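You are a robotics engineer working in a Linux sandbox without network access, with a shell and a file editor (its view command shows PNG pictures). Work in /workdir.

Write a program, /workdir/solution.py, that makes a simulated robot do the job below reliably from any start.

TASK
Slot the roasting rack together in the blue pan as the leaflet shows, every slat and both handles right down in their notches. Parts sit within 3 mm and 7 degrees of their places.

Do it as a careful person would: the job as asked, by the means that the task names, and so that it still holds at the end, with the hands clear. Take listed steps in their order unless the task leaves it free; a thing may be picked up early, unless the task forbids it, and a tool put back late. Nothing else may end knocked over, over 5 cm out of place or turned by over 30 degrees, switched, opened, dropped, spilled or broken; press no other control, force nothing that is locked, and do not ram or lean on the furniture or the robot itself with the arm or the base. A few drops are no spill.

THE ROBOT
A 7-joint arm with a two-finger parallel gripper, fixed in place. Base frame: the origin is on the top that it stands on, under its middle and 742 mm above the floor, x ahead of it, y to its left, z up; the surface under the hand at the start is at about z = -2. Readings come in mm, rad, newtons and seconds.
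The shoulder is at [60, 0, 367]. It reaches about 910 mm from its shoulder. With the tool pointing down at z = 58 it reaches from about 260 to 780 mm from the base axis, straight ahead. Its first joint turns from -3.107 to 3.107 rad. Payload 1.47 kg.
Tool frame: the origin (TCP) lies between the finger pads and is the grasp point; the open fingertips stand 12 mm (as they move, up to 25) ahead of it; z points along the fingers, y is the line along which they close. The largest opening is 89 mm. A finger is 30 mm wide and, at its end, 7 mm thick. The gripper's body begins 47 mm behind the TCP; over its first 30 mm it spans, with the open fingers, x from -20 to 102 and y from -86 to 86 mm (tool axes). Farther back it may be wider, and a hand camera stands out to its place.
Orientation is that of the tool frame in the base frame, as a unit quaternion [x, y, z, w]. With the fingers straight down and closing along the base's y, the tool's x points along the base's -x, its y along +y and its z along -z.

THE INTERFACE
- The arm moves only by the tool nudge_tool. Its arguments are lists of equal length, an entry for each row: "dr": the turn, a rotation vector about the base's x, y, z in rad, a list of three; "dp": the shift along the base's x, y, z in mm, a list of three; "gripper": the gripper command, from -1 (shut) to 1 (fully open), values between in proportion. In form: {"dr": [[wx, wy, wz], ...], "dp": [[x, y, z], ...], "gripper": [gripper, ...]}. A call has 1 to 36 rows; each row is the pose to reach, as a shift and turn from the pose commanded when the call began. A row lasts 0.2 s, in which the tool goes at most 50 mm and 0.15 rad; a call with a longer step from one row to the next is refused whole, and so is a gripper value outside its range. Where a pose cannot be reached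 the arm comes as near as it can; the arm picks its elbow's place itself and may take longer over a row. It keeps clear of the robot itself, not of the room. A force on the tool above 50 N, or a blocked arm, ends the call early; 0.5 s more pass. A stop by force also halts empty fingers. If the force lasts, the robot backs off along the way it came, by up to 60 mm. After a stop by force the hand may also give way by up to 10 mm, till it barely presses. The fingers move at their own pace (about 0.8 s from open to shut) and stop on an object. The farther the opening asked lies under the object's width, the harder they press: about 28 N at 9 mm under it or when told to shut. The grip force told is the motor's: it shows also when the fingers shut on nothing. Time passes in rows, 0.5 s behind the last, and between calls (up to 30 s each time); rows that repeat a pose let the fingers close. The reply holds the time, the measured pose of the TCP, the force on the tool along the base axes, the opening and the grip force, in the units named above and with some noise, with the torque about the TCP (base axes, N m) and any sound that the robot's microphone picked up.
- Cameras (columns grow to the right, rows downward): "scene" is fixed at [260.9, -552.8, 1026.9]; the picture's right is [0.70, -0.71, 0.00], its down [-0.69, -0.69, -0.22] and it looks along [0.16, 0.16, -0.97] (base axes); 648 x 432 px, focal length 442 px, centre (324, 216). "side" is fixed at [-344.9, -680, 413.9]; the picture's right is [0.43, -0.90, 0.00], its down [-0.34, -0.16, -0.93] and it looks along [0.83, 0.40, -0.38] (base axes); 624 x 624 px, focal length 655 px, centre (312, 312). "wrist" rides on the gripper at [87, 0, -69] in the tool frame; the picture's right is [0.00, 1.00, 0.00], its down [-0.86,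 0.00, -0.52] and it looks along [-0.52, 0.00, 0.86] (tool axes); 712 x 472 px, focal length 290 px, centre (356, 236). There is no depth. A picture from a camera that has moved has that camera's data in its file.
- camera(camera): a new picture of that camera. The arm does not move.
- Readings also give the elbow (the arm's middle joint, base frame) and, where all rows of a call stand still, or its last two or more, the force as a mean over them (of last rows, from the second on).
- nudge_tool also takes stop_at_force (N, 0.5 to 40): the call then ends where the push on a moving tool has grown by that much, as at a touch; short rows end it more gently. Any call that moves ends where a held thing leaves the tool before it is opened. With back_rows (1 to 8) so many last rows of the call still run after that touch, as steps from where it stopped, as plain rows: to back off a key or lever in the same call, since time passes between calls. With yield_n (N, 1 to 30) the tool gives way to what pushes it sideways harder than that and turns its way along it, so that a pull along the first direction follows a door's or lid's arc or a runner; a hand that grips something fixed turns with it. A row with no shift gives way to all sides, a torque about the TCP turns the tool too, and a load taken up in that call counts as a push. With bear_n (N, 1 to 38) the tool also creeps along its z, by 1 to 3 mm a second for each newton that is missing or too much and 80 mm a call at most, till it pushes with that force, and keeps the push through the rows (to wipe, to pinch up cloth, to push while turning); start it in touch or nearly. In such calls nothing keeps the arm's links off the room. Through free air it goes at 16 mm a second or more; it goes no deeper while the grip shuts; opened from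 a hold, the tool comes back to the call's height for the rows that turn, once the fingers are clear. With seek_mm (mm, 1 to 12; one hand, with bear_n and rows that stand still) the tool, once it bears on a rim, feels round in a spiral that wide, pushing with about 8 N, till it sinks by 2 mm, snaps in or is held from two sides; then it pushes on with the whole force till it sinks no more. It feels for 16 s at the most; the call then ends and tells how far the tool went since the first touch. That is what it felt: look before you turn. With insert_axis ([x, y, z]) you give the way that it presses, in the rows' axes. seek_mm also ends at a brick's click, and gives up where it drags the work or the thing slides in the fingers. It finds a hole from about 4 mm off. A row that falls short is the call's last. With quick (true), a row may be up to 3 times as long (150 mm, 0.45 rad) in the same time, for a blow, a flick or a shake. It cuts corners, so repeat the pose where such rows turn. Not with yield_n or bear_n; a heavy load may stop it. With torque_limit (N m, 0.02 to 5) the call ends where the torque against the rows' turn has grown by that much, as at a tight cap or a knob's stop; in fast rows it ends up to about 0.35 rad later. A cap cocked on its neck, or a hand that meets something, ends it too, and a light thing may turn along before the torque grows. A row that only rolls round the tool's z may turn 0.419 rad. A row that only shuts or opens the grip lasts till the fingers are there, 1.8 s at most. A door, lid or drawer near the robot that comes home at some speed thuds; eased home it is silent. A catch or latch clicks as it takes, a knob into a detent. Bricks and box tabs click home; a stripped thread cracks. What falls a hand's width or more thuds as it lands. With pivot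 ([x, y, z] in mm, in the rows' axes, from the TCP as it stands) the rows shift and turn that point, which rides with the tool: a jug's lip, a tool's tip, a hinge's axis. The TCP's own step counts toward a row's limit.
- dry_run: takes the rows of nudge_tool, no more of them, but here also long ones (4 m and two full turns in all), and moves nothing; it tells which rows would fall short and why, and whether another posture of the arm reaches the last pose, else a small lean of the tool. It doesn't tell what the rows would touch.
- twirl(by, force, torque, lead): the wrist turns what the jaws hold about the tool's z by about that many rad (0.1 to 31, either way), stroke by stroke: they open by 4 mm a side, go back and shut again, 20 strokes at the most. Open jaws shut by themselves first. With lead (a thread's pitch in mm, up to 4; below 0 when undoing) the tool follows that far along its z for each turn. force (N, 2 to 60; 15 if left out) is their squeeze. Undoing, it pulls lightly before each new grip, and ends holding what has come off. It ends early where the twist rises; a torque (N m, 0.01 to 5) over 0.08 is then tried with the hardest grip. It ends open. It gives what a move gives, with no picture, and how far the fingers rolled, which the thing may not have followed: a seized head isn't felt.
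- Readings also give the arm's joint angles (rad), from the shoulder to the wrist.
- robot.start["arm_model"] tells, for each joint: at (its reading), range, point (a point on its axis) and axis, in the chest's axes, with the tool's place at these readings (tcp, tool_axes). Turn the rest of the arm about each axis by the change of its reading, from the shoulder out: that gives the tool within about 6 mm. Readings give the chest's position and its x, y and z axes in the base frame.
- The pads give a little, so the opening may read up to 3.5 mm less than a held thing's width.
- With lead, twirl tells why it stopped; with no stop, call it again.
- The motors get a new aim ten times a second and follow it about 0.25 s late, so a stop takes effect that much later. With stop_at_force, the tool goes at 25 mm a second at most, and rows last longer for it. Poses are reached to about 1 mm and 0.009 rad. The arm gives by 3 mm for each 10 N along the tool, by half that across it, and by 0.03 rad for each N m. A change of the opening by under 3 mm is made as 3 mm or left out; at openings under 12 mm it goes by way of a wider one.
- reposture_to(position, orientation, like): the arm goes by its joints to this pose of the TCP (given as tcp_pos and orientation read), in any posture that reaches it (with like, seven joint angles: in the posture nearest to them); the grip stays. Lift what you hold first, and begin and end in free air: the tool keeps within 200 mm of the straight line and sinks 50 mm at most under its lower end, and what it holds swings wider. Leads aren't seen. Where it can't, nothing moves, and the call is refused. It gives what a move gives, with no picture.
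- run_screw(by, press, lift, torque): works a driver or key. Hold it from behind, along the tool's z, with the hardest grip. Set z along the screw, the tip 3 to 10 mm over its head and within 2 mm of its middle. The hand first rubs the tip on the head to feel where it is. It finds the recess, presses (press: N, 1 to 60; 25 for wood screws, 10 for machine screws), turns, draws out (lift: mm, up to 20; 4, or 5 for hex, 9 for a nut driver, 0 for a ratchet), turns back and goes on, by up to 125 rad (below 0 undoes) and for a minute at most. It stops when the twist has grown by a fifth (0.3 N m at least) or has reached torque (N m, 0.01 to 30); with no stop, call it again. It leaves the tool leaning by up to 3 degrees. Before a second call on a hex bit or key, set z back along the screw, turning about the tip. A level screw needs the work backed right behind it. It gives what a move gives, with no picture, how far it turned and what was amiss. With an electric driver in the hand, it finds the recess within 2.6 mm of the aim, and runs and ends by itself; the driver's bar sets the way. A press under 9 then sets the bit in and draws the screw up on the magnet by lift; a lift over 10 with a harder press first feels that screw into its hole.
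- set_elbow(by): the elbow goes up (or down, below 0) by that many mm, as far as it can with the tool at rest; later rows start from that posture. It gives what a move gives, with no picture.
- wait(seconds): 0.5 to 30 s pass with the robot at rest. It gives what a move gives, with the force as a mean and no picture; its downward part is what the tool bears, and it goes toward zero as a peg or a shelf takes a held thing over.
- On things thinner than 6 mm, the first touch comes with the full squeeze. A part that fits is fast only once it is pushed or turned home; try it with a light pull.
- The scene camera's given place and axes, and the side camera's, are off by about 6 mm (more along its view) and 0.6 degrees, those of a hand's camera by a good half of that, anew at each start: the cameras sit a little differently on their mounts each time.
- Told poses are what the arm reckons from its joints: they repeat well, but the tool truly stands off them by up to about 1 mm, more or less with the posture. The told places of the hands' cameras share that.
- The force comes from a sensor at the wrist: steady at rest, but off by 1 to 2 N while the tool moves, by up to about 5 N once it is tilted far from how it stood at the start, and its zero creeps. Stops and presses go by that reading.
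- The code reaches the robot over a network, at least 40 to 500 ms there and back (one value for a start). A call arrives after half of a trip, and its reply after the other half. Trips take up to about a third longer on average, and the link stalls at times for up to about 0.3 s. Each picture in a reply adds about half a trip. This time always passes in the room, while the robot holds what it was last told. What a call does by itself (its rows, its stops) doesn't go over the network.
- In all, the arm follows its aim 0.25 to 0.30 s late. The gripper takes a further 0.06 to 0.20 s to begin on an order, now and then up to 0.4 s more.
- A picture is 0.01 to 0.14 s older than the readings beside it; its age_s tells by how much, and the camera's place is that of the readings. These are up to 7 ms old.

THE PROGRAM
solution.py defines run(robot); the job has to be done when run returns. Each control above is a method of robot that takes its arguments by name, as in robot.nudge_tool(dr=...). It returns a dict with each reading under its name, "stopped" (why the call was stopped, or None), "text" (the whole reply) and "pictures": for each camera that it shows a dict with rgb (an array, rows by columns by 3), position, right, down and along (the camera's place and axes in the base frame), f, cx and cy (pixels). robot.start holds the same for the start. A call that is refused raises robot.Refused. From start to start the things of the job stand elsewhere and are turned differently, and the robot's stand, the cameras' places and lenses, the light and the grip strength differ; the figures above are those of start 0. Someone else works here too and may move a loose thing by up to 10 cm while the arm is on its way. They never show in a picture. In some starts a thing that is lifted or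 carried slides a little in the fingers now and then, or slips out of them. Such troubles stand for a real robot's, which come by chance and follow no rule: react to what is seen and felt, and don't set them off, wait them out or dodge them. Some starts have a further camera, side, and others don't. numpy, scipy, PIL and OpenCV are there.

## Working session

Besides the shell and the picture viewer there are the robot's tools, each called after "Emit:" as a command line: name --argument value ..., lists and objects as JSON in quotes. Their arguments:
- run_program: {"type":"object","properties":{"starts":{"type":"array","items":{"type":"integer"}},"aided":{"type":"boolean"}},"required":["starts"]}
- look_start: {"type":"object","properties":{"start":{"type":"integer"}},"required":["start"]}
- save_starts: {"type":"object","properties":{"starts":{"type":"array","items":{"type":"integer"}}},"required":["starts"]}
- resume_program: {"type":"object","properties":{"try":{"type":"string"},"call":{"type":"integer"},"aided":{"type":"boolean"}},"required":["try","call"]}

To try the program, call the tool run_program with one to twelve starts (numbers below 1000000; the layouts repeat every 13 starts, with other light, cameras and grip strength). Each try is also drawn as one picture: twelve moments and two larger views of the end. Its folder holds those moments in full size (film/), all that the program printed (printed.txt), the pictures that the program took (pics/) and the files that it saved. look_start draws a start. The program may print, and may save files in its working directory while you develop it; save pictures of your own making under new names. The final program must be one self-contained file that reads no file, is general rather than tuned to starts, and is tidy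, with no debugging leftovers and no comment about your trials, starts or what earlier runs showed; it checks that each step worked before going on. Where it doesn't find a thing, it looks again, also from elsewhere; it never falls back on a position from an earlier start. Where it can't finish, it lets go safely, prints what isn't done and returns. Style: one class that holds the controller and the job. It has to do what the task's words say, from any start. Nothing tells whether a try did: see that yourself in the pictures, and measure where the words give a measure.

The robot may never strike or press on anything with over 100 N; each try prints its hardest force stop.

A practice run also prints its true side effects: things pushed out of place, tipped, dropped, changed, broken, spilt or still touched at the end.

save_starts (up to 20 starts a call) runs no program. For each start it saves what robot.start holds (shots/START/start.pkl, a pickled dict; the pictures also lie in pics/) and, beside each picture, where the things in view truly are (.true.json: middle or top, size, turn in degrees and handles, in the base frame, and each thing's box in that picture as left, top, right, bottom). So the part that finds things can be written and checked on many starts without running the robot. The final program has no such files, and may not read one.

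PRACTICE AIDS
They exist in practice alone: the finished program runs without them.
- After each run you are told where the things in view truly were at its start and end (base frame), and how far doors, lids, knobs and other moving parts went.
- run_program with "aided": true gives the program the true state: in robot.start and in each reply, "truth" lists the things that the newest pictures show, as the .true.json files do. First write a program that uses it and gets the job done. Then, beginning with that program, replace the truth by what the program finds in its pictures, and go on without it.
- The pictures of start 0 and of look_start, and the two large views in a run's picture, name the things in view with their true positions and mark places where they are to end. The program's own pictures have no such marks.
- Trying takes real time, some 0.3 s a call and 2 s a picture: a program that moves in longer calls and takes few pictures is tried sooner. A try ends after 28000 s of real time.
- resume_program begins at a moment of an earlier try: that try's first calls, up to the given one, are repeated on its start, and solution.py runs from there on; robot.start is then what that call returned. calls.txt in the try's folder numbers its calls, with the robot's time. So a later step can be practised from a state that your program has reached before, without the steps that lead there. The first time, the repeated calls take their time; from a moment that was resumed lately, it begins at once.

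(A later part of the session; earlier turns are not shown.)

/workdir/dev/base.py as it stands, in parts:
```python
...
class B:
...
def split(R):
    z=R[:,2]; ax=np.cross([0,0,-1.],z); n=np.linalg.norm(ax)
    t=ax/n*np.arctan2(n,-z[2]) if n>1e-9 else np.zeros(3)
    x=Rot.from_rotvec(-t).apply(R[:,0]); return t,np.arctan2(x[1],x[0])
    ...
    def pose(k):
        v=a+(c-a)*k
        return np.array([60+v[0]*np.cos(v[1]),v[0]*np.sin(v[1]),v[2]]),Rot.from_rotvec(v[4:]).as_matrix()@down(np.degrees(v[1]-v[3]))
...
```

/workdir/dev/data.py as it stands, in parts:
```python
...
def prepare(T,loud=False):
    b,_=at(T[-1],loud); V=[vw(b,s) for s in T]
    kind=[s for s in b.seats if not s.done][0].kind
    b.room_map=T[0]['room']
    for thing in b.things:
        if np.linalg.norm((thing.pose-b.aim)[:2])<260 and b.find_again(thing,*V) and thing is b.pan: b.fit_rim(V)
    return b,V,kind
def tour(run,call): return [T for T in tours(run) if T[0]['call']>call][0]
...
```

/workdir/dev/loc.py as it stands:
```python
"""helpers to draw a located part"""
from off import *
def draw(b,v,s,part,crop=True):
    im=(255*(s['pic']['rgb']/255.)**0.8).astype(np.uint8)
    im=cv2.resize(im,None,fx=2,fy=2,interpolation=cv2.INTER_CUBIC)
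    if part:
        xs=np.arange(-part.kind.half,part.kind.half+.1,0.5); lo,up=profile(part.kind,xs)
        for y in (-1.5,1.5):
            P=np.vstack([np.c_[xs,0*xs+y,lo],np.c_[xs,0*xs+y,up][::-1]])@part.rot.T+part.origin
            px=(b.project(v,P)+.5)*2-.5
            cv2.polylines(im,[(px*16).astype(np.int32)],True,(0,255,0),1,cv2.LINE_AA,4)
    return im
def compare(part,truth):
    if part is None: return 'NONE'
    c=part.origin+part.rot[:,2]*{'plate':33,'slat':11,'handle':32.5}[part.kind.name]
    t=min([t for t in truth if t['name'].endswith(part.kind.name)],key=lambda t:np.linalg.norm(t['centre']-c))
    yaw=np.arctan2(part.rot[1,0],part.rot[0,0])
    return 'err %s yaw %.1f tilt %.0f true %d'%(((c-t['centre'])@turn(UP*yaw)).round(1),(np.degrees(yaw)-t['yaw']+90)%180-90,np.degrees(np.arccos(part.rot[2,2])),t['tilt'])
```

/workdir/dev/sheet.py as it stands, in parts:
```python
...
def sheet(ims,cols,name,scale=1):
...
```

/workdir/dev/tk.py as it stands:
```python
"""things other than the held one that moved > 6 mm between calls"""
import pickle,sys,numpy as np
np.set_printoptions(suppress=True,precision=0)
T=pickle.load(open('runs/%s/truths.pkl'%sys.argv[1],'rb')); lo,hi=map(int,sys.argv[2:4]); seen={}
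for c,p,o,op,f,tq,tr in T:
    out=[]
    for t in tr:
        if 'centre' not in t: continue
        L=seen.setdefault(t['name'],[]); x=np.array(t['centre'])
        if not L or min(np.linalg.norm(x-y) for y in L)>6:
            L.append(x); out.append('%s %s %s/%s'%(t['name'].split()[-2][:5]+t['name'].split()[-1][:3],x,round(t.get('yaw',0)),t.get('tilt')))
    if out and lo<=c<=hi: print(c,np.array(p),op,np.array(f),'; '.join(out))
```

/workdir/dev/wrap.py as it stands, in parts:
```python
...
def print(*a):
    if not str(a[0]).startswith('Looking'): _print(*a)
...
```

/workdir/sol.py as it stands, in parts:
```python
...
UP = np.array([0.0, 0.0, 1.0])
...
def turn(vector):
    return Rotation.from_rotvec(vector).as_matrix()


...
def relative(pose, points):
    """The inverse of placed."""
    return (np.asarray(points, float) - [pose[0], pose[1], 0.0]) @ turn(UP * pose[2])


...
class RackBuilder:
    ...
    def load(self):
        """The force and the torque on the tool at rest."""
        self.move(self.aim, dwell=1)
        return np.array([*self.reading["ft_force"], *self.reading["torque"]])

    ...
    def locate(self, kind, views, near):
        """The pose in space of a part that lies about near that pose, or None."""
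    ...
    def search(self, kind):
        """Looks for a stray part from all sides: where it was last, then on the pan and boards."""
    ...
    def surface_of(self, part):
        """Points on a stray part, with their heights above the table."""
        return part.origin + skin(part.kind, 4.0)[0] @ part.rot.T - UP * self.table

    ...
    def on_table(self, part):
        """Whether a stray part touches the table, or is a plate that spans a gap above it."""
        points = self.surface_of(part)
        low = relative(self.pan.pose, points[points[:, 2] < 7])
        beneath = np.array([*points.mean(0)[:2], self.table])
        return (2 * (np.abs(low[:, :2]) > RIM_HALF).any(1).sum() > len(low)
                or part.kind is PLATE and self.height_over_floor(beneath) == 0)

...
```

Emit:
run_program --starts '[142,143,144,145,146,147,148,149,150,151]' --aided true

```text
start 142: the simulator could not run this start; take another

start 143: the program ran to its end; ended at 1585 s after 734 calls; force stops 0; side effects: none; picture: runs/060_start143/film.png
truly, at the start (base frame, mm): blue roasting pan middle [456.0, -351.0, 12.0], turned -10.0 degrees; notched plate middle [771.0, -346.0, 39.0], turned 87.0 degrees; notched plate middle [821.0, -348.0, 39.0], turned 87.0 degrees; red lifting handle middle [672.0, -341.0, 38.0], turned 87.0 degrees; steel slat middle [43.0, -311.0, 17.0], turned 93.0 degrees; steel slat middle [74.0, -309.0, 17.0], turned 93.0 degrees; steel slat middle [105.0, -307.0, 17.0], turned 93.0 degrees; steel slat middle [136.0, -306.0, 17.0], turned 93.0 degrees; steel slat middle [167.0, -304.0, 17.0], turned 93.0 degrees; steel slat middle [198.0, -303.0, 17.0], turned 93.0 degrees; steel slat middle [229.0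, -301.0, 17.0], turned 93.0 degrees; red lifting handle middle [722.0, -343.0, 38.0], turned 87.0 degrees; slat board middle [136.0, -306.0, 4.0], turned 3.0 degrees
truly, at the end (base frame, mm): blue roasting pan middle [110.0, -351.0, 12.0], turned -6.0 degrees; notched plate middle [759.0, -414.0, 22.0], turned 80.0 degrees; notched plate middle [16.0, -341.0, 31.0], turned 84.0 degrees; red lifting handle middle [748.0, -317.0, 38.0], turned 85.0 degrees; steel slat middle [-264.0, -314.0, 17.0], turned 94.0 degrees; steel slat middle [-233.0, -311.0, 17.0], turned 95.0 degrees; steel slat middle [-202.0, -308.0, 17.0], turned 95.0 degrees; steel slat middle [-172.0, -304.0, 17.0], turned 94.0 degrees; steel slat middle [-141.0, -303.0, 17.0], turned 95.0 degrees; steel slat middle [-110.0, -300.0, 17.0], turned 95.0 degrees; steel slat middle [-79.0, -298.0, 17.0], turned 95.0 degrees; red lifting handle middle [798.0, -323.0, 38.0], turned 85.0 degrees; plate board middle [821.0, -324.0, 6.0], turned -5.0 degrees; rack leaflet middle [490.0, -50.0, 126.0], turned -1.0 degrees; blue napkin middle [1052.0, -343.0, 13.0], its own corners [[948.0, -302.0, -6.0], [1063.0, -253.0, -5.0], [1129.0, -435.0, -5.0], [1061.0, -359.0, 38.0]], 24% lying open
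FAILED the fingers cannot get at a fallen plate
calls 734 clock 1584.8 cpu 462 | DROP plate ; slipped plate; neighbour 2.35; slipped plate; room; room; tip 64.80 [0.50 1.60 2.80] [-5.16 -48.47 0.00]; slipped plate; room; room; tip 64.80 [1.20 0.80 1.70] [-5.78 -48.41 0.00]; missed; tip 60.50 [1.00 0.90 1.70] [-5.04 -48.60 0.00]; tip 9.70 [-0.60 0.00 4.70] [-0.36 -48.91 0.00]; SHORT [640.10 -400.70 157.40] row 6 (row 6: the arm is stretched; short by 9.0 mm and 0.087 rad); short [640.10 -400.70 157.40] [654.60 -377.73 159.00] [-0.61 1.24 0.08 0.56 -0.14 1.41 -2.11]; tip 60.10

start 144: the program ran to its end; ended at 385 s after 209 calls; force stops 3, the hardest at 54 N; side effects: none; picture: runs/060_start144/film.png
truly, at the start (base frame, mm): blue roasting pan middle [280.0, -357.0, 16.0], turned 95.0 degrees; notched plate middle [345.0, -6.0, 43.0], turned 171.0 degrees; notched plate middle [353.0, 44.0, 43.0], turned 171.0 degrees; red lifting handle middle [329.0, -104.0, 42.0], turned 171.0 degrees; steel slat middle [283.0, -745.0, 21.0], turned 178.0 degrees; steel slat middle [284.0, -714.0, 21.0], turned 178.0 degrees; steel slat middle [286.0, -683.0, 21.0], turned 178.0 degrees; steel slat middle [287.0, -652.0, 21.0], turned 178.0 degrees; steel slat middle [288.0, -621.0, 21.0], turned 178.0 degrees; steel slat middle [290.0, -590.0, 21.0], turned 178.0 degrees; steel slat middle [291.0, -559.0, 21.0], turned 178.0 degrees; red lifting handle middle [337.0, -55.0, 42.0], turned 171.0 degrees; rack leaflet middle [14.0, -371.0, 130.0], turned 87.0 degrees
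truly, at the end (base frame, mm): blue roasting pan middle [287.0, -275.0, 16.0], turned 94.0 degrees; notched plate middle [280.0, -180.0, 35.0], turned -176.0 degrees; notched plate middle [293.0, -369.0, 35.0], turned -176.0 degrees; red lifting handle middle [337.0, -57.0, 42.0], turned 170.0 degrees; steel slat middle [261.0, -666.0, 21.0], turned 177.0 degrees; steel slat middle [263.0, -635.0, 21.0], turned 177.0 degrees; steel slat middle [265.0, -604.0, 21.0], turned 177.0 degrees; steel slat middle [253.0, -572.0, 21.0], turned 177.0 degrees; steel slat middle [268.0, -542.0, 21.0], turned 177.0 degrees; steel slat middle [270.0, -511.0, 21.0], turned 177.0 degrees; steel slat middle [272.0, -480.0, 21.0], turned 177.0 degrees; red lifting handle middle [345.0, -9.0, 42.0], turned 170.0 degrees; slat board middle [266.0, -573.0, 8.0], turned 87.0 degrees; rack leaflet middle [14.0, -371.0, 130.0], turned 87.0 degrees; plate board middle [349.0, 16.0, 10.0], turned 80.0 degrees
PLATES OK
calls 209 clock 384.7 cpu 56 | DROP plate ; slipped plate; DROP plate far; slipped plate

start 145: the program ran to its end; ended at 750 s after 391 calls; force stops 3, the hardest at 50 N; side effects: none; picture: runs/060_start145/film.png
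truly, at the start (base frame, mm): blue roasting pan middle [325.0, -334.0, 9.0], turned 76.0 degrees; notched plate middle [336.0, -2.0, 36.0], turned 179.0 degrees; notched plate middle [337.0, 48.0, 36.0], turned 179.0 degrees; red lifting handle middle [334.0, -102.0, 36.0], turned 179.0 degrees; steel slat middle [267.0, -740.0, 14.0], turned 175.0 degrees; steel slat middle [269.0, -709.0, 14.0], turned 175.0 degrees; steel slat middle [272.0, -678.0, 14.0], turned 175.0 degrees; steel slat middle [275.0, -647.0, 14.0], turned 175.0 degrees; steel slat middle [278.0, -616.0, 14.0], turned 175.0 degrees; steel slat middle [281.0, -585.0, 14.0], turned 175.0 degrees; steel slat middle [283.0, -555.0, 14.0], turned 175.0 degrees; red lifting handle middle [335.0, -52.0, 36.0], turned 179.0 degrees; plate board middle [335.0, -27.0, 3.0], turned 89.0 degrees
truly, at the end (base frame, mm): blue roasting pan middle [349.0, -310.0, 9.0], turned 76.0 degrees; notched plate middle [373.0, -218.0, 28.0], turned 166.0 degrees; notched plate middle [325.0, -402.0, 28.0], turned 166.0 degrees; red lifting handle middle [335.0, -36.0, 36.0], turned 179.0 degrees; steel slat middle [230.0, -690.0, 14.0], turned 175.0 degrees; steel slat middle [233.0, -659.0, 14.0], turned 175.0 degrees; steel slat middle [235.0, -628.0, 14.0], turned 175.0 degrees; steel slat middle [207.0, -594.0, 14.0], turned 175.0 degrees; steel slat middle [240.0, -566.0, 14.0], turned 175.0 degrees; steel slat middle [243.0, -535.0, 14.0], turned 175.0 degrees; steel slat middle [245.0, -504.0, 14.0], turned 175.0 degrees; red lifting handle middle [336.0, 16.0, 36.0], turned 179.0 degrees; slat board middle [238.0, -597.0, 1.0], turned 85.0 degrees; rack leaflet middle [-23.0, -361.0, 124.0], turned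 93.0 degrees
PLATES OK
calls 391 clock 749.5 cpu 156 | DROP plate far; slipped plate; room; room; DROP plate ; slipped plate; room; slipped plate

start 146: the program ran to its end; ended at 712 s after 302 calls; force stops 1, the hardest at 50 N; side effects: none; picture: runs/060_start146/film.png
truly, at the start (base frame, mm): blue roasting pan middle [461.0, -315.0, 9.0], turned -2.0 degrees; notched plate middle [792.0, -327.0, 36.0], turned 84.0 degrees; notched plate middle [842.0, -332.0, 36.0], turned 84.0 degrees; red lifting handle middle [692.0, -316.0, 36.0], turned 84.0 degrees; steel slat middle [63.0, -336.0, 14.0], turned 96.0 degrees; steel slat middle [94.0, -333.0, 14.0], turned 96.0 degrees; steel slat middle [125.0, -330.0, 14.0], turned 96.0 degrees; steel slat middle [155.0, -326.0, 14.0], turned 96.0 degrees; steel slat middle [186.0, -323.0, 14.0], turned 96.0 degrees; steel slat middle [217.0, -319.0, 14.0], turned 96.0 degrees; steel slat middle [248.0, -316.0, 14.0], turned 96.0 degrees; red lifting handle middle [742.0, -321.0, 36.0], turned 84.0 degrees; rack leaflet middle [461.0, -19.0, 124.0], turned 1.0 degrees; slat board middle [155.0, -326.0, 1.0], turned 6.0 degrees
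truly, at the end (base frame, mm): blue roasting pan middle [339.0, -396.0, 9.0], turned -1.0 degrees; notched plate middle [244.0, -395.0, 28.0], turned 89.0 degrees; notched plate middle [434.0, -399.0, 28.0], turned 89.0 degrees; red lifting handle middle [554.0, -257.0, 36.0], turned 85.0 degrees; steel slat middle [-54.0, -353.0, 14.0], turned 97.0 degrees; steel slat middle [-23.0, -349.0, 14.0], turned 97.0 degrees; steel slat middle [8.0, -345.0, 14.0], turned 97.0 degrees; steel slat middle [39.0, -341.0, 14.0], turned 97.0 degrees; steel slat middle [70.0, -337.0, 14.0], turned 97.0 degrees; steel slat middle [100.0, -333.0, 14.0], turned 97.0 degrees; steel slat middle [131.0, -329.0, 14.0], turned 97.0 degrees; red lifting handle middle [608.0, -262.0, 36.0], turned 85.0 degrees; plate board middle [631.0, -264.0, 3.0], turned -5.0 degrees; rack leaflet middle [461.0, -19.0, 124.0], turned 1.0 degrees; slat board middle [38.0, -341.0, 1.0], turned 7.0 degrees
PLATES OK
calls 302 clock 711.9 cpu 128 | DROP plate far; slipped plate; aside; DROP plate far; slipped plate; aside; slipped plate

start 147: the program ran to its end; ended at 688 s after 345 calls; force stops 1, the hardest at 50 N; side effects: none; picture: runs/060_start147/film.png
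truly, at the start (base frame, mm): blue roasting pan middle [431.0, -364.0, 12.0], turned 168.0 degrees; notched plate middle [760.0, -383.0, 39.0], turned 92.0 degrees; notched plate middle [810.0, -382.0, 39.0], turned 92.0 degrees; red lifting handle middle [660.0, -386.0, 39.0], turned 92.0 degrees; steel slat middle [20.0, -368.0, 17.0], turned 90.0 degrees; steel slat middle [51.0, -368.0, 17.0], turned 90.0 degrees; steel slat middle [82.0, -368.0, 17.0], turned 90.0 degrees; steel slat middle [113.0, -368.0, 17.0], turned 90.0 degrees; steel slat middle [144.0, -368.0, 17.0], turned 90.0 degrees; steel slat middle [175.0, -367.0, 17.0], turned 90.0 degrees; steel slat middle [206.0, -367.0, 17.0], turned 90.0 degrees; red lifting handle middle [710.0, -384.0, 39.0], turned 92.0 degrees; slat board middle [113.0, -368.0, 4.0], turned 0.0 degrees
truly, at the end (base frame, mm): blue roasting pan middle [258.0, -328.0, 12.0], turned 170.0 degrees; notched plate middle [164.0, -310.0, 31.0], turned 80.0 degrees; notched plate middle [351.0, -345.0, 31.0], turned 80.0 degrees; red lifting handle middle [519.0, -333.0, 39.0], turned 90.0 degrees; steel slat middle [-122.0, -376.0, 17.0], turned 91.0 degrees; steel slat middle [-91.0, -373.0, 17.0], turned 91.0 degrees; steel slat middle [-60.0, -373.0, 17.0], turned 91.0 degrees; steel slat middle [-29.0, -372.0, 17.0], turned 91.0 degrees; steel slat middle [2.0, -371.0, 17.0], turned 91.0 degrees; steel slat middle [33.0, -371.0, 17.0], turned 91.0 degrees; steel slat middle [64.0, -370.0, 17.0], turned 91.0 degrees; red lifting handle middle [569.0, -334.0, 39.0], turned 90.0 degrees; rack leaflet middle [466.0, -95.0, 127.0], turned 0.0 degrees; plate board middle [596.0, -334.0, 6.0], turned 0.0 degrees; slat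 board middle [-30.0, -372.0, 4.0], turned 1.0 degrees
PLATES OK
calls 345 clock 687.7 cpu 134 | DROP plate far; slipped plate; room; missed; room; DROP plate ; slipped plate

start 148: the program ran to its end; ended at 588 s after 235 calls; force stops 0; side effects: none; picture: runs/060_start148/film.png
truly, at the start (base frame, mm): blue roasting pan middle [486.0, -314.0, 10.0], turned -75.0 degrees; notched plate middle [794.0, -286.0, 37.0], turned 93.0 degrees; notched plate middle [843.0, -283.0, 37.0], turned 93.0 degrees; red lifting handle middle [694.0, -290.0, 36.0], turned 93.0 degrees; steel slat middle [66.0, -286.0, 15.0], turned 92.0 degrees; steel slat middle [97.0, -285.0, 15.0], turned 92.0 degrees; steel slat middle [128.0, -284.0, 15.0], turned 92.0 degrees; steel slat middle [159.0, -282.0, 15.0], turned 92.0 degrees; steel slat middle [190.0, -281.0, 15.0], turned 92.0 degrees; steel slat middle [221.0, -280.0, 15.0], turned 92.0 degrees; steel slat middle [252.0, -278.0, 15.0], turned 92.0 degrees; red lifting handle middle [744.0, -288.0, 36.0], turned 93.0 degrees; slat board middle [159.0, -282.0, 2.0], turned 2.0 degrees
truly, at the end (base frame, mm): blue roasting pan middle [366.0, -323.0, 10.0], turned -75.0 degrees; notched plate middle [392.0, -415.0, 29.0], turned -165.0 degrees; notched plate middle [342.0, -232.0, 29.0], turned -165.0 degrees; red lifting handle middle [546.0, -263.0, 36.0], turned 97.0 degrees; steel slat middle [-14.0, -291.0, 15.0], turned 93.0 degrees; steel slat middle [17.0, -290.0, 15.0], turned 93.0 degrees; steel slat middle [48.0, -288.0, 15.0], turned 93.0 degrees; steel slat middle [79.0, -286.0, 15.0], turned 93.0 degrees; steel slat middle [110.0, -285.0, 15.0], turned 93.0 degrees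; steel slat middle [141.0, -283.0, 15.0], turned 93.0 degrees; steel slat middle [172.0, -281.0, 15.0], turned 93.0 degrees; red lifting handle middle [596.0, -257.0, 36.0], turned 97.0 degrees; plate board middle [622.0, -254.0, 4.0], turned 7.0 degrees; slat board middle [78.0, -286.0, 2.0], turned 3.0 degrees; rack leaflet middle [510.0, -12.0, 124.0], turned 4.0 degrees
PLATES OK
calls 235 clock 587.6 cpu 106 | DROP plate far; slipped plate; neighbour 2.28; aside; aside

start 149: the program ran to its end; ended at 580 s after 296 calls; force stops 0; side effects: none; picture: runs/060_start149/film.png
truly, at the start (base frame, mm): blue roasting pan middle [439.0, 320.0, 15.0], turned 91.0 degrees; notched plate middle [504.0, 675.0, 42.0], turned 173.0 degrees; notched plate middle [510.0, 725.0, 42.0], turned 173.0 degrees; red lifting handle middle [491.0, 576.0, 41.0], turned 173.0 degrees; steel slat middle [424.0, -64.0, 20.0], turned 176.0 degrees; steel slat middle [426.0, -33.0, 20.0], turned 176.0 degrees; steel slat middle [428.0, -2.0, 20.0], turned 176.0 degrees; steel slat middle [430.0, 29.0, 20.0], turned 176.0 degrees; steel slat middle [433.0, 60.0, 20.0], turned 176.0 degrees; steel slat middle [435.0, 91.0, 20.0], turned 176.0 degrees; steel slat middle [437.0, 122.0, 20.0], turned 176.0 degrees; red lifting handle middle [497.0, 626.0, 41.0], turned 173.0 degrees; rack leaflet middle [137.0, 403.0, 130.0], turned 94.0 degrees
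truly, at the end (base frame, mm): blue roasting pan middle [478.0, 199.0, 15.0], turned 93.0 degrees; notched plate middle [474.0, 295.0, 34.0], turned -177.0 degrees; notched plate middle [483.0, 105.0, 34.0], turned -177.0 degrees; red lifting handle middle [410.0, 500.0, 41.0], turned 173.0 degrees; steel slat middle [420.0, -171.0, 20.0], turned 177.0 degrees; steel slat middle [421.0, -140.0, 20.0], turned 177.0 degrees; steel slat middle [423.0, -109.0, 20.0], turned 177.0 degrees; steel slat middle [424.0, -78.0, 20.0], turned 177.0 degrees; steel slat middle [426.0, -47.0, 20.0], turned 177.0 degrees; steel slat middle [427.0, -16.0, 20.0], turned 177.0 degrees; steel slat middle [429.0, 15.0, 20.0], turned 177.0 degrees; red lifting handle middle [420.0, 554.0, 41.0], turned 173.0 degrees; slat board middle [424.0, -78.0, 7.0], turned 87.0 degrees
PLATES OK
calls 296 clock 580.3 cpu 107 | DROP plate far; slipped plate; DROP plate far; slipped plate; room; room

start 150: the program ran to its end; ended at 409 s after 178 calls; force stops 0; side effects: none; picture: runs/060_start150/film.png
truly, at the start (base frame, mm): blue roasting pan middle [488.0, -10.0, 11.0], turned 140.0 degrees; notched plate middle [267.0, 271.0, 38.0], turned -113.0 degrees; notched plate middle [221.0, 290.0, 38.0], turned -113.0 degrees; red lifting handle middle [359.0, 231.0, 37.0], turned -113.0 degrees; steel slat middle [797.0, -228.0, 16.0], turned -132.0 degrees; steel slat middle [774.0, -207.0, 16.0], turned -132.0 degrees; steel slat middle [751.0, -187.0, 16.0], turned -132.0 degrees; steel slat middle [728.0, -166.0, 16.0], turned -132.0 degrees; steel slat middle [705.0, -145.0, 16.0], turned -132.0 degrees; steel slat middle [682.0, -125.0, 16.0], turned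 -132.0 degrees; steel slat middle [659.0, -104.0, 16.0], turned -132.0 degrees; red lifting handle middle [313.0, 251.0, 37.0], turned -113.0 degrees; plate board middle [290.0, 261.0, 5.0], turned 157.0 degrees; blue napkin middle [37.0, 434.0, 12.0], its own corners [[92.0, 337.0, -7.0], [-29.0, 372.0, -6.0], [36.0, 554.0, -6.0], [40.0, 453.0, 37.0]], 24% lying open
truly, at the end (base frame, mm): blue roasting pan middle [389.0, 33.0, 11.0], turned 140.0 degrees; notched plate middle [316.0, 93.0, 30.0], turned -130.0 degrees; notched plate middle [462.0, -29.0, 30.0], turned -130.0 degrees; red lifting handle middle [300.0, 289.0, 37.0], turned -113.0 degrees; steel slat middle [739.0, -141.0, 16.0], turned -132.0 degrees; steel slat middle [716.0, -120.0, 16.0], turned -132.0 degrees; steel slat middle [693.0, -99.0, 16.0], turned -132.0 degrees; steel slat middle [676.0, -72.0, 16.0], turned -132.0 degrees; steel slat middle [647.0, -58.0, 16.0], turned -132.0 degrees; steel slat middle [624.0, -37.0, 16.0], turned -132.0 degrees; steel slat middle [600.0, -17.0, 16.0], turned -132.0 degrees; red lifting handle middle [254.0, 309.0, 37.0], turned -113.0 degrees; rack leaflet middle [328.0, -236.0, 125.0], turned 139.0 degrees; slat board middle [669.0, -78.0, 3.0], turned 138.0 degrees
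PLATES OK
calls 178 clock 409.0 cpu 55 | DROP plate ; slipped plate; DROP plate ; slipped plate

start 151: the program ran to its end; ended at 437 s after 207 calls; force stops 0; side effects: none; picture: runs/060_start151/film.png
truly, at the start (base frame, mm): blue roasting pan middle [360.0, 451.0, 16.0], turned 85.0 degrees; notched plate middle [472.0, 768.0, 43.0], turned 174.0 degrees; notched plate middle [477.0, 817.0, 43.0], turned 174.0 degrees; red lifting handle middle [462.0, 668.0, 43.0], turned 174.0 degrees; steel slat middle [347.0, 65.0, 21.0], turned 173.0 degrees; steel slat middle [351.0, 95.0, 21.0], turned 173.0 degrees; steel slat middle [354.0, 126.0, 21.0], turned 173.0 degrees; steel slat middle [358.0, 157.0, 21.0], turned 173.0 degrees; steel slat middle [362.0, 188.0, 21.0], turned 173.0 degrees; steel slat middle [366.0, 218.0, 21.0], turned 173.0 degrees; steel slat middle [370.0, 249.0, 21.0], turned 173.0 degrees; red lifting handle middle [467.0, 718.0, 43.0], turned 174.0 degrees; slat board middle [358.0, 157.0, 8.0], turned 83.0 degrees; rack leaflet middle [91.0, 482.0, 131.0], turned 77.0 degrees
truly, at the end (base frame, mm): blue roasting pan middle [429.0, 283.0, 16.0], turned 86.0 degrees; notched plate middle [436.0, 377.0, 35.0], turned 176.0 degrees; notched plate middle [421.0, 188.0, 35.0], turned 176.0 degrees; red lifting handle middle [349.0, 474.0, 43.0], turned 173.0 degrees; steel slat middle [298.0, -65.0, 21.0], turned 173.0 degrees; steel slat middle [301.0, -34.0, 21.0], turned 173.0 degrees; steel slat middle [305.0, -4.0, 21.0], turned 173.0 degrees; steel slat middle [299.0, 28.0, 21.0], turned 173.0 degrees; steel slat middle [313.0, 58.0, 21.0], turned 173.0 degrees; steel slat middle [317.0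, 89.0, 21.0], turned 173.0 degrees; steel slat middle [320.0, 119.0, 21.0], turned 173.0 degrees; red lifting handle middle [356.0, 526.0, 43.0], turned 173.0 degrees; slat board middle [309.0, 27.0, 8.0], turned 83.0 degrees; plate board middle [359.0, 551.0, 10.0], turned 83.0 degrees
PLATES OK
calls 207 clock 436.5 cpu 61 | DROP plate ; slipped plate; DROP plate far; slipped plate
```

```bash
cd /workdir; for r in 056_start133 060_start144 060_start145 060_start146 060_start147; do echo "== $r"; dev/lg $r | grep -v elbow | grep -B2 -A1 "passed its limit" | cut -c1-110; done; echo; dev/lg 060_start143 | grep -E "!!|seize|shut|TRUE part|STOP|PART" | cut -c1-120 | head -70
```

```text
== 056_start133
94 place [271.4 -245.8 19.3] 12.1
103 regrip 44.8 [0.10 -0.10 -0.10]
115 STOP stopped in row 2: the force on the tool passed its limit at 50 N (the readings are from after the sto
116 flipped 3 [2.60 -0.30 5.60]
== 060_start144
93 TRUE SHIFT [-0.27 -9.87 19.1 85] 45.1
101 regrip 44.8 [-0.40 -0.40 -0.40]
113 STOP stopped in row 1: the force on the tool passed its limit at 54 N (the readings are from after the sto
114 STOP stopped in row 2: the force on the tool passed its limit at 50 N (the readings are from after the sto
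114 flipped 2.80 [-0.30 -1.90 3.70]
--
163 TRUE SHIFT [0.27 -9.81 18.7 87] 45.1
171 regrip 45.1 [-2 -1.10 6]
177 STOP stopped in row 1: the force on the tool passed its limit at 50 N (the readings are from after the sto
184 flipped 3.10 [-1.10 -4.80 8.30]
== 060_start145
187 TRUE SHIFT [-0.03 -10.2 21.2 88] 45.6
195 regrip 45.2 [0.70 -0.10 -0.30]
201 STOP stopped in row 2: the force on the tool passed its limit at 50 N (the readings are from after the sto
208 flipped 3.20 [-0.50 -1.50 5.40]
217 first gap 1.40
220 STOP stopped in row 1: the force on the tool passed its limit at 50 N (the readings are from after the sto
224 pressed -0.60 0
--
352 place [337.1 96.4 25.7] 2.30
361 regrip 45.2 [0.60 -0.60 -0.20]
367 STOP stopped in row 2: the force on the tool passed its limit at 50 N (the readings are from after the sto
374 flipped 2.70 [0.10 -2.20 5.30]
== 060_start146
262 TRUE SHIFT [0.69 11.2 22.3 90] 45.3
272 regrip 44.7 [-0.10 0 1]
284 STOP stopped in row 1: the force on the tool passed its limit at 50 N (the readings are from after the sto
285 flipped 3.30 [-0.10 0.60 3.60]
== 060_start147
225 flipped 2.90 [-2.30 1.20 6.50]
234 first gap 1.50
239 STOP stopped in row 1: the force on the tool passed its limit at 50 N (the readings are from after the sto
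243 pressed -1 0

68 === PART 0 plate
76 !! DROP plate 
78 !! slipped plate
88 TRUE part err [0.53 -0.75 -0.08] yaw 0.13 tilt 69.2 70 z 24.9
88 !! neighbour 2.35
88 seize [697.2 -304.9 50.6] [0 0 0] 12.5 0 0 17.9 2.35
93 shut 2.90 [0.50 0.10 0.20]
108 !! wiggle 3 23.7 23.2
111 !! wiggle 5 23.2 13.4
113 !! wiggle 5 13.4 12.8
121 === PART 1 plate
132 TRUE part err [0.53 -0.89 0.28] yaw 0.16 tilt 69.1 70 z 25.2
132 seize [667.9 -299 30.6] [0.13 4.58 0] 51.6 0 -73.7 2.04 22.9
138 STOP stopped in row 2: the held thing left the tool; the commanded pose is now the measured one
139 STOP stopped in row 2: the held thing left the tool; the commanded pose is now the measured one
141 shut 16.9 [-12.7 4.80 15.6]
146 STOP stopped in row 5: the held thing left the tool; the commanded pose is now the measured one
146 !! slipped plate
157 TRUE part err [0.62 -0.77 0.99] yaw 0.24 tilt 127.1 126 z 29.9
157 !! room
217 TRUE part err [0.89 -0.90 0.47] yaw -0.08 tilt 126.3 126 z 29.4
217 !! room
276 TRUE part err [1.23 -0.96 0.24] yaw -0.55 tilt 125.7 126 z 29.2
276 seize [611.7 -460.9 28.9] [-1.88 -25.7 0] 73 -92 100 3.59 191.5
285 shut 65.2 [0.10 1.10 0.80]
288 !! tip 64.8 [0.50 1.60 2.80] [-5.16 -48.4 0]
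300 TRUE part err [-0.44 0.82 0.40] yaw -0.56 tilt 125.6 125 z 29.4
300 seize [612 -461.2 28.9] [-1.89 -25.7 0] 73 -92 99.8 3.84 191.4
309 shut 65.2 [0.80 2.50 1.10]
311 !! slipped plate
322 TRUE part err [-0.70 0.12 0.03] yaw -0.51 tilt 126.2 126 z 29
322 !! room
373 TRUE part err [-0.79 0.84 -0.31] yaw 0.12 tilt 126.4 126 z 28.6
373 !! room
426 TRUE part err [-0.63 0.86 0.09] yaw -0.48 tilt 126.5 126 z 29
426 seize [661.2 -471 29] [-2.10 -25.7 0] 72.8 -92 100.7 2.62 191.9
435 shut 65.2 [1.90 2 1]
438 !! tip 64.8 [1.20 0.80 1.70] [-5.78 -48.4 0]
448 TRUE part err [-0.68 1.03 0.61] yaw -0.17 tilt 134.8 135 z 31.6
448 seize [674.9 -474.4 29.2] [0.42 -25.8 0] 68 -92 109.1 1.50 235.8
455 STOP stopped in row 2: the held thing left the tool; the commanded pose is now the measured one
458 STOP stopped in row 2: the held thing left the tool; the commanded pose is now the measured one
459 STOP stopped in row 2: the held thing left the tool; the commanded pose is now the measured one
460 STOP stopped in row 2: the held thing left the tool; the commanded pose is now the measured one
461 shut 0 [-0.20 0.80 3.80]
463 !! missed
471 TRUE part err [-0.65 0.49 0.29] yaw 0.28 tilt 127.5 127 z 27.2
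471 seize [664.2 -464.9 29.4] [-0.94 -25.9 0] 65.9 -72 101.8 2.65 193.4
479 shut 60.8 [0.60 0.50 0.60]
482 !! tip 60.5 [1 0.90 1.70] [-5.04 -48.6 0]
492 TRUE part err [-0.39 0.14 0.59] yaw 0.01 tilt 136.1 136 z 30.5
492 seize [678.9 -467.5 29.4] [1.77 -25.9 0] 60.9 -72 110.4 2.72 218.3
502 shut 32 [-2.40 3 18.1]
505 !! tip 9.70 [-0.60 0 4.70] [-0.36 -48.9 0]
508 !! SHORT [640.1 -400.7 157.4] row 6 (row 6: the arm is stretched; short by 9 mm and 0.087 rad)
508 !! short [640.1 -400.7 157.4] [654.6 -377.7 159] [-0.61 1.24 0.08 0.56 -0.14 1.41 -2.11]
518 TRUE part err [-1.16 1.03 0.69] yaw -0.20 tilt 128.8 128 z 27.6
518 seize [665.4 -470.5 29.4] [-0.67 -25.9 0] 65.6 -72 103.1 2.49 195.8
526 shut 60.8 [-0.20 0.40 0.20]
529 !! tip 60.1 [0.80 0.10 1.70] [-4.59 -48.6 0]
539 TRUE part err [-0.80 0.36 0.90] yaw 0.05 tilt 135.9 136 z 30.9
539 seize [677.5 -460 33.5] [0.94 -35.6 0] 65.5 -58 100.5 3.83 199.3
548 shut 56.9 [-0.50 0.40 0.80]
551 !! tip 56.9 [-0.50 0.30 0.60] [-0.19 -48.9 0]
561 TRUE part err [-0.28 1.14 0.92] yaw 0.13 tilt 141.8 141 z 32.9
561 seize [687.6 -460.9 34.3] [3.65 -35.4 0] 64.2 -58 106.4 3 206.3
570 shut 56.2 [-1.20 0.30 0]
573 !! tip 55.4 [0 0.20 -0.40] [3.30 -48.9 0]
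583 TRUE part err [-0.23 0.75 1.04] yaw 0.09 tilt 148.4 148 z 35
583 !! room
```

```bash
cd /workdir && rm -f v/*; cat > dev/q2.py <<'E'
from data import *
ims=[]
for run,call in zip(sys.argv[1::2],sys.argv[2::2]):
    call=int(call); f='/tmp/part_%s_%d.pkl'%(run,call)
    T=tour(run,call); b,V,k=prepare(T)
    if not os.path.exists(f): pickle.dump(b.locate(k,V,b.last_seen),open(f,'wb'))
    part=pickle.load(open(f,'rb')); part.kind=k
    P=b.surface_of(part)
    print(compare(part,T[-1]['truth']),'in board',relative(b.plate_board.pose,part.origin-UP*b.table),(part.rot.T@turn(UP*b.plate_board.pose[2])).round(2).tolist(),'low',P[:,2].min(),'on table',b.on_table(part))
    ims+=[draw(b,v,s,part)[:760,200:1200] for v,s in zip(V,T)]
sheet(ims,4,'v/a.png',0.42)
E
python3 dev/q2.py 060_start143 121 060_start143 146 060_start143 573; python3 dev/tk.py 060_start143 132 147 | cut -c1-170; python3 dev/tk.py 060_start144 100 115 | cut -c1-170;  python3 dev/tk.py 060_start144 170 185 | cut -c1-170
```

```text
err [ 0.5 -0.9  0.3] yaw 0.2 tilt 69 true 70 in board [-3.436 65.398 13.526] [[1.0, 0.0, 0.0], [-0.0, 0.36, 0.93], [0.0, -0.93, 0.36]] low 12.64225892255596 on table False
err [ 0.6 -0.8  1. ] yaw 0.2 tilt 127 true 126 in board [ 64.632 -26.829  49.904] [[1.0, -0.07, -0.03], [-0.02, -0.6, 0.8], [-0.07, -0.79, -0.6]] low 6.774582784333068 on table True
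err [-0.2  0.7  1. ] yaw 0.1 tilt 148 true 148 in board [ 87.89  -17.51   63.147] [[-0.98, -0.19, 0.06], [-0.2, 0.83, -0.52], [0.05, -0.52, -0.85]] low 0.750991734707446 on table True
139 [ 669. -301.   39.] 31.0 [-0.  1.  2.] notchpla [ 665. -301.   19.] 87/70; liftihan [ 557. -297.   38.] 87/4; liftihan [ 605. -300.   38.] 87/0; plateboa [ 630. -301.
142 [ 667. -302.   56.] 7.6 [ 1. -1.  5.] notchpla [ 673. -303.   28.] 87/51
144 [ 664. -301.  100.] 2.9 [-0.  1. -2.] notchpla [ 665. -301.   66.] 87/12
146 [ 498. -376.  138.] 0.0 [-0.  0.  0.] notchpla [ 577. -363.   23.] 83/127; liftihan [ 611. -301.   38.] 87/4
102 [ 281. -198.   25.] 44.8 [-0. -0. -0.] notchpla [ 281. -188.   23.] -176/90
103 [ 282. -200.   27.] 49.3 [-0. -2.  3.] notchpla [ 282. -197.   18.] -176/62
107 [ 282. -190.   26.] 33.3 [-1. -3.  6.] notchpla [ 281. -184.   28.] -176/41
111 [ 282. -186.   26.] 19.6 [-1. -2.  9.] notchpla [ 282. -186.   34.] -176/17
172 [358.  71.  33.] 45.1 [-1. -0.  1.] notchpla [360.  81.  23.] 170/90
176 [360.  85.  32.] 49.6 [-1. -4.  4.] notchpla [362.  88.  28.] 170/58
177 [361.  84.  35.] 33.9 [ 0. -3.  2.] notchpla [362.  91.  34.] 170/45
181 [361.  86.  34.] 20.7 [-2. -3.  9.] notchpla [359.  77.  42.] 170/0
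```

View /workdir/v/a.png

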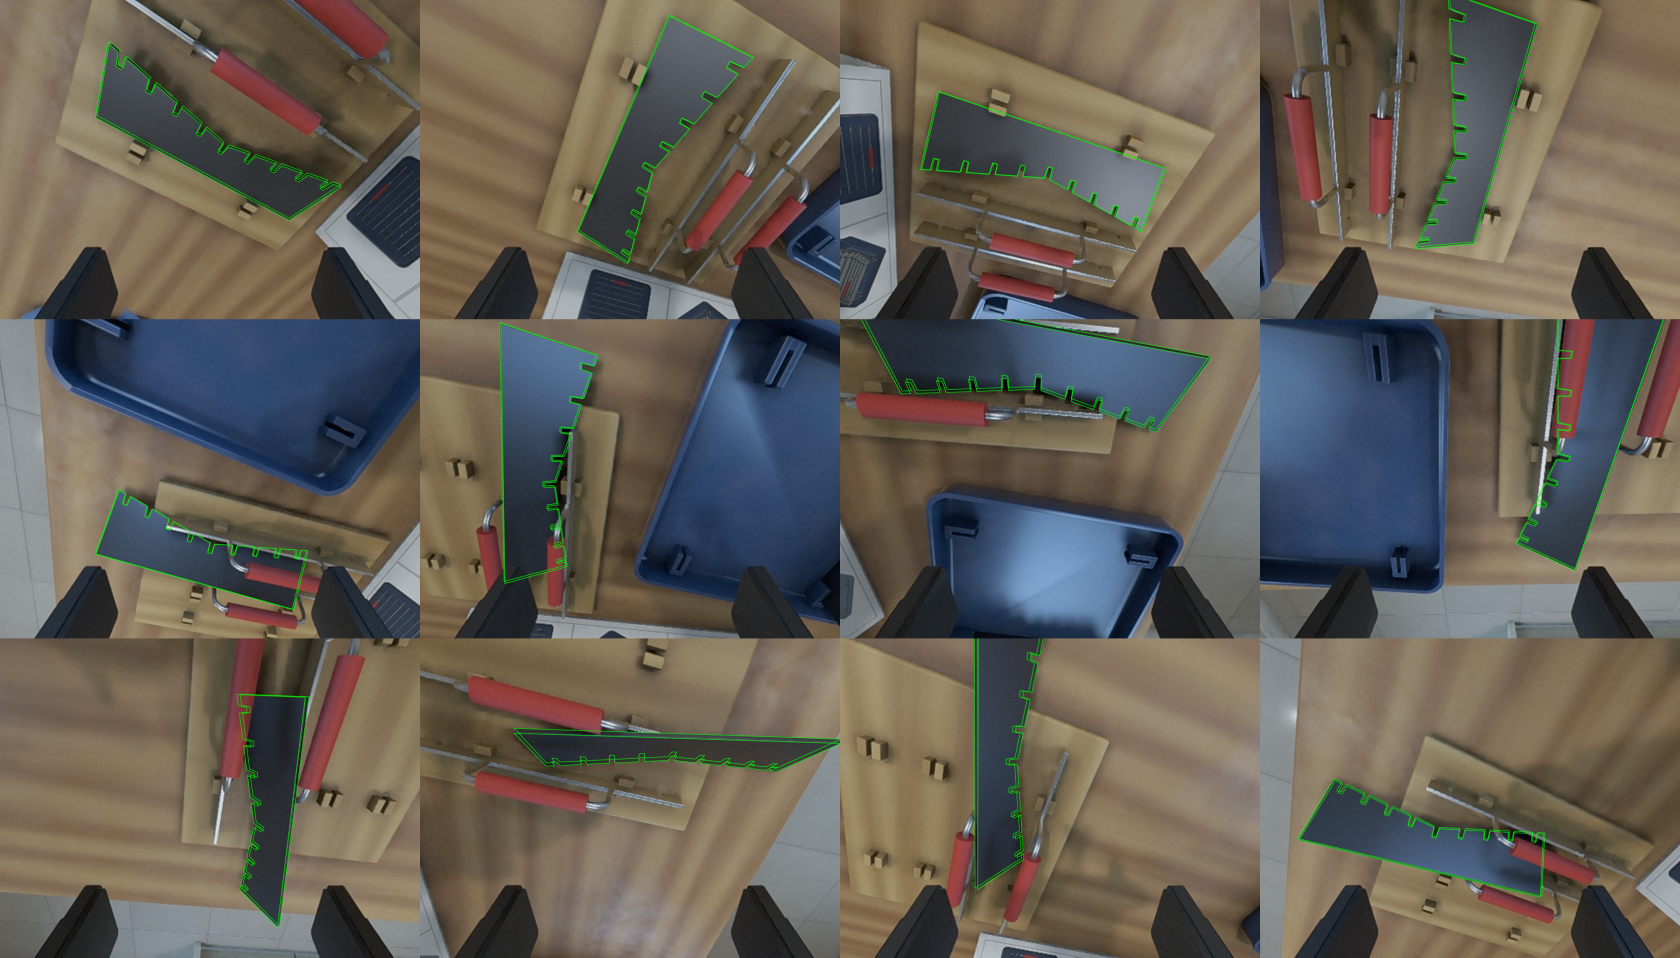

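```bash
cd /workdir && cat > dev/q3.py <<'E'
import subprocess,os,re
n=0
for r in sorted(os.listdir('runs')):
    if not r[:3].isdigit() or int(r[:3])<20 or not os.path.exists(f'runs/{r}/log.txt'): continue
    L=[l for l in subprocess.run(['dev/lg',r],capture_output=True,text=True).stdout.splitlines() if 'elbow' not in l]
    kind=None
    for i,l in enumerate(L):
        w=l.split()
        if 'SEARCH' in l: kind=w[-1]
        if len(w)>1 and w[1]=='seize': s=w[-5:]
        if len(w)>1 and w[1]=='shut' and kind!='handle':
            o=float(w[2]); n+=1
            if 5<o<{'plate':40,'slat':19}[kind]:
                nxt=[]
                for m in L[i+1:i+14]:
                    if 'SEARCH' in m or 'PART' in m: break
                    if re.search('!!|SHIFT|TRUE seat|flipped',m) and 'wiggle' not in m: nxt.append(m.split(None,1)[1].replace('TRUE ','')[:34])
                print(r,w[0],kind,'jaws,along,roll,spare',*s[:4],'->',*w[2:],'|','; '.join(nxt[:2]+nxt[2:][-1:]))
print(n)
E
python3 dev/q3.py
```

```text
020_start19 118 plate jaws,along,roll,spare 45.3 -69 -36.3 3 -> 7.30 [0 2.60 9.30] | !! aside; SHIFT [64.6 0.09 44.6 6] 2.70; SHIFT [66.2 0.28 37.9 0] 2.70
020_start8 149 plate jaws,along,roll,spare 50.6 0 -83.6 0.22 -> 34.6 [-2.80 -5.30 18.4] | SHIFT [-0.20 -8.33 31.5 77] 0; !! slipped plate
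020_start8 243 plate jaws,along,roll,spare 52.3 0 -77.2 3.34 -> 20.8 [-1.80 -5.70 22.6] | SHIFT [-1.72 2.70 86.5 90] 2; SHIFT [-29.3 -188.5 65.6 2] 2; !! pressed -4.10
030_start27 48 plate jaws,along,roll,spare 46.8 0 -105.5 0.80 -> 14.1 [0.20 6.80 6.80] | SHIFT [1.68 16 50 124] 3.70; !! aside; seat [49.6 -33.2 -19] 0 pan [-46 -
044_start101 152 plate jaws,along,roll,spare 65.7 -72 68.9 2.15 -> 16 [0.30 3 8.30] | SHIFT [67.6 4.54 34.5 55] 7.10; SHIFT [65.2 4.27 43.9 75] 0; !! slipped plate
044_start95 162 plate jaws,along,roll,spare 51.7 0 73.7 2.02 -> 13.5 [0.10 0.80 11] | SHIFT [-0.11 2.19 35.2 5] 2.90; SHIFT [-37.9 -66.3 97.1 147] 0; !! slipped plate
053_start121 38 plate jaws,along,roll,spare 40.9 -92 -151.6 17.9 -> 11.5 [-0.50 0.40 4.60] | SHIFT [63.4 -0.79 91.5 133] 2.80; !! aside; SHIFT [68.6 0.38 85.2 146] 2.80
056_start141 115 plate jaws,along,roll,spare 43.2 -92 -30.7 17.9 -> 10.4 [-1.20 1.40 8.60] | SHIFT [86.2 0.25 57.2 6] 2.80; SHIFT [69 -0.59 86.4 25] 2.80; SHIFT [-6.63 80.2 175.5 90] 0
057_start141 19 plate jaws,along,roll,spare 43.3 -92 -30.8 17.9 -> 10 [-1.30 1.50 9] | SHIFT [87.8 -0.21 51.9 3] 2.80; SHIFT [85.6 -0.47 58.3 6] 2.80; SHIFT [-38 -53.5 110.4 91] 4.80
060_start143 141 plate jaws,along,roll,spare 51.6 0 -73.7 2.04 -> 16.9 [-12.7 4.80 15.6] | SHIFT [0.28 -3.75 34.2 12] 2.90; SHIFT [-21.9 -79.7 112.8 127] 0; !! slipped plate
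060_start143 502 plate jaws,along,roll,spare 60.9 -72 110.4 2.72 -> 32 [-2.40 3 18.1] | SHIFT [73.2 -24.1 33.7 142] 10.4; !! tip 9.70 [-0.60 0 4.70] [-0.36 
344
```

```bash
cd /workdir && cat > dev/q3.py <<'E'
import subprocess,os,re
R=[]
for r in sorted(os.listdir('runs')):
    if not r[:3].isdigit() or int(r[:3])<30 or not os.path.exists(f'runs/{r}/log.txt'): continue
    L=[l for l in subprocess.run(['dev/lg',r],capture_output=True,text=True).stdout.splitlines() if 'elbow' not in l]
    kind=None; tilt='?'
    for i,l in enumerate(L):
        w=l.split()
        if 'SEARCH' in l: kind=w[-1]
        if 'TRUE part' in l: tilt=w[-3]
        if len(w)>1 and w[1]=='seize': s=w[-5:]
        if len(w)>1 and w[1]=='down': d=' '.join(w[2:])
        if len(w)>1 and w[1]=='shut' and kind=='plate' and s[1]=='0' and 30<abs(float(s[2]))<150:
            out=''
            for m in L[i+1:i+14]:
                if 'SEARCH' in m or 'PART' in m: break
                if 'slipped' in m or 'missed' in m: out=m.split()[2].upper()
                if 'flipped' in m: out+=' flip'+m.split()[2]
            R.append((abs(float(s[2])),'%s %s tilt %s spare %s -> %s %s'%(r[:3]+r[9:],w[0],tilt,s[3],w[2],out)))
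for a,l in sorted(R): print(round(a),l)
E
python3 dev/q3.py
```

```text
69 04499 127 tilt 70 spare 2.64 -> 43.1 SLIPPED
70 047117 118 tilt 71 spare 2.45 -> 0 MISSED
74 04495 162 tilt 69 spare 2.02 -> 13.5 SLIPPED
74 060143 141 tilt 70 spare 2.04 -> 16.9 SLIPPED
74 04495 140 tilt 70 spare 1.99 -> 44.5 SLIPPED
78 056140 109 tilt 79 spare 7 -> 45.1  flip2.90
81 056137 142 tilt 93 spare 7 -> 44.6  flip2.90
82 047118 130 tilt 83 spare 3.50 -> 45.2  flip2.80
82 047108 189 tilt 84 spare 4.40 -> 45.2  flip3.20
84 059141 69 tilt 98 spare 1.63 -> 45.2 SLIPPED
85 059141 93 tilt 99 spare 1.48 -> 0 MISSED
85 060144 158 tilt 90 spare 3.50 -> 45.6  flip3.10
85 060145 327 tilt 100 spare 2.01 -> 45.6 SLIPPED
86 03562 26 tilt 90 spare 7 -> 45.1  flip2.80
86 044106 166 tilt 100 spare 2 -> 45.2  flip2.80
86 044101 221 tilt 90 spare 7 -> 45.2  flip2.70
86 060144 88 tilt 90 spare 3.50 -> 45.1  flip2.80
87 056134 101 tilt 90 spare 7 -> 45.2  flip2.80
87 060147 142 tilt 100 spare 3.50 -> 0 MISSED
87 055121 75 tilt 90 spare 1.12 -> 45.5  flip2.80
88 060148 184 tilt 90 spare 1.40 -> 45.6  flip2.80
89 060145 182 tilt 74 spare 1.35 -> 45.6  flip3.20
89 03456 179 tilt 90 spare 3.50 -> 45.6  flip2.70
89 04658 41 tilt 90 spare 1.46 -> 45.1  flip2.80
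89 03325 179 tilt 90 spare 2.28 -> 45.6  flip2.90
89 03462 119 tilt 90 spare 1.38 -> 45.6  flip2.80
89 044105 109 tilt 90 spare 3 -> 45.1  flip3.30
89 047111 155 tilt 90 spare 3.50 -> 45.7 SLIPPED
90 03227 68 tilt 90 spare 3.50 -> 45.5  flip3
90 04499 146 tilt 90 spare 2.27 -> 45.6  flip3.10
90 060150 131 tilt 88 spare 7 -> 45.2  flip2.80
90 047111 140 tilt 90 spare 3.50 -> 45.4 SLIPPED
90 053121 89 tilt 90 spare 1.55 -> 45.2 SLIPPED
90 060147 295 tilt 90 spare 7 -> 45.2  flip2.90
90 047117 134 tilt 90 spare 2.06 -> 45.6  flip3.20
90 059141 157 tilt 90 spare 2.17 -> 45.6  flip2.80
90 047115 188 tilt 90 spare 7 -> 45.2  flip2.70
90 060145 348 tilt 90 spare 7 -> 45.2  flip2.70
90 060149 252 tilt 90 spare 2.04 -> 45.1  flip2.80
90 047111 171 tilt 90 spare 7 -> 45.4  flip2.90
90 04595 44 tilt 90 spare 2.01 -> 45.5  flip3.10
90 056133 90 tilt 90 spare 2.42 -> 45.1  flip3
90 058135 234 tilt 90 spare 7 -> 45.2  flip3.20
90 060147 199 tilt 90 spare 2.41 -> 45.5  flip2.90
90 047115 122 tilt 90 spare 2.35 -> 45.2  flip2.70
90 060149 102 tilt 90 spare 2.03 -> 45.5  flip2.80
91 047112 197 tilt 90 spare 2.26 -> 45.5  flip3.20
91 04497 299 tilt 90 spare 3.50 -> 45.6  flip2.90
91 060146 237 tilt 90 spare 2.72 -> 45.3 SLIPPED
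91 053121 105 tilt 90 spare 1.66 -> 45.2 SLIPPED
91 060146 131 tilt 90 spare 2.43 -> 45.3  flip3.30
91 060146 257 tilt 90 spare 2.72 -> 45.3  flip3.30
93 058135 166 tilt 97 spare 0.12 -> 0 MISSED
94 04497 256 tilt 98 spare 0.08 -> 0 MISSED
106 03027 48 tilt 80 spare 0.80 -> 14.1 
```

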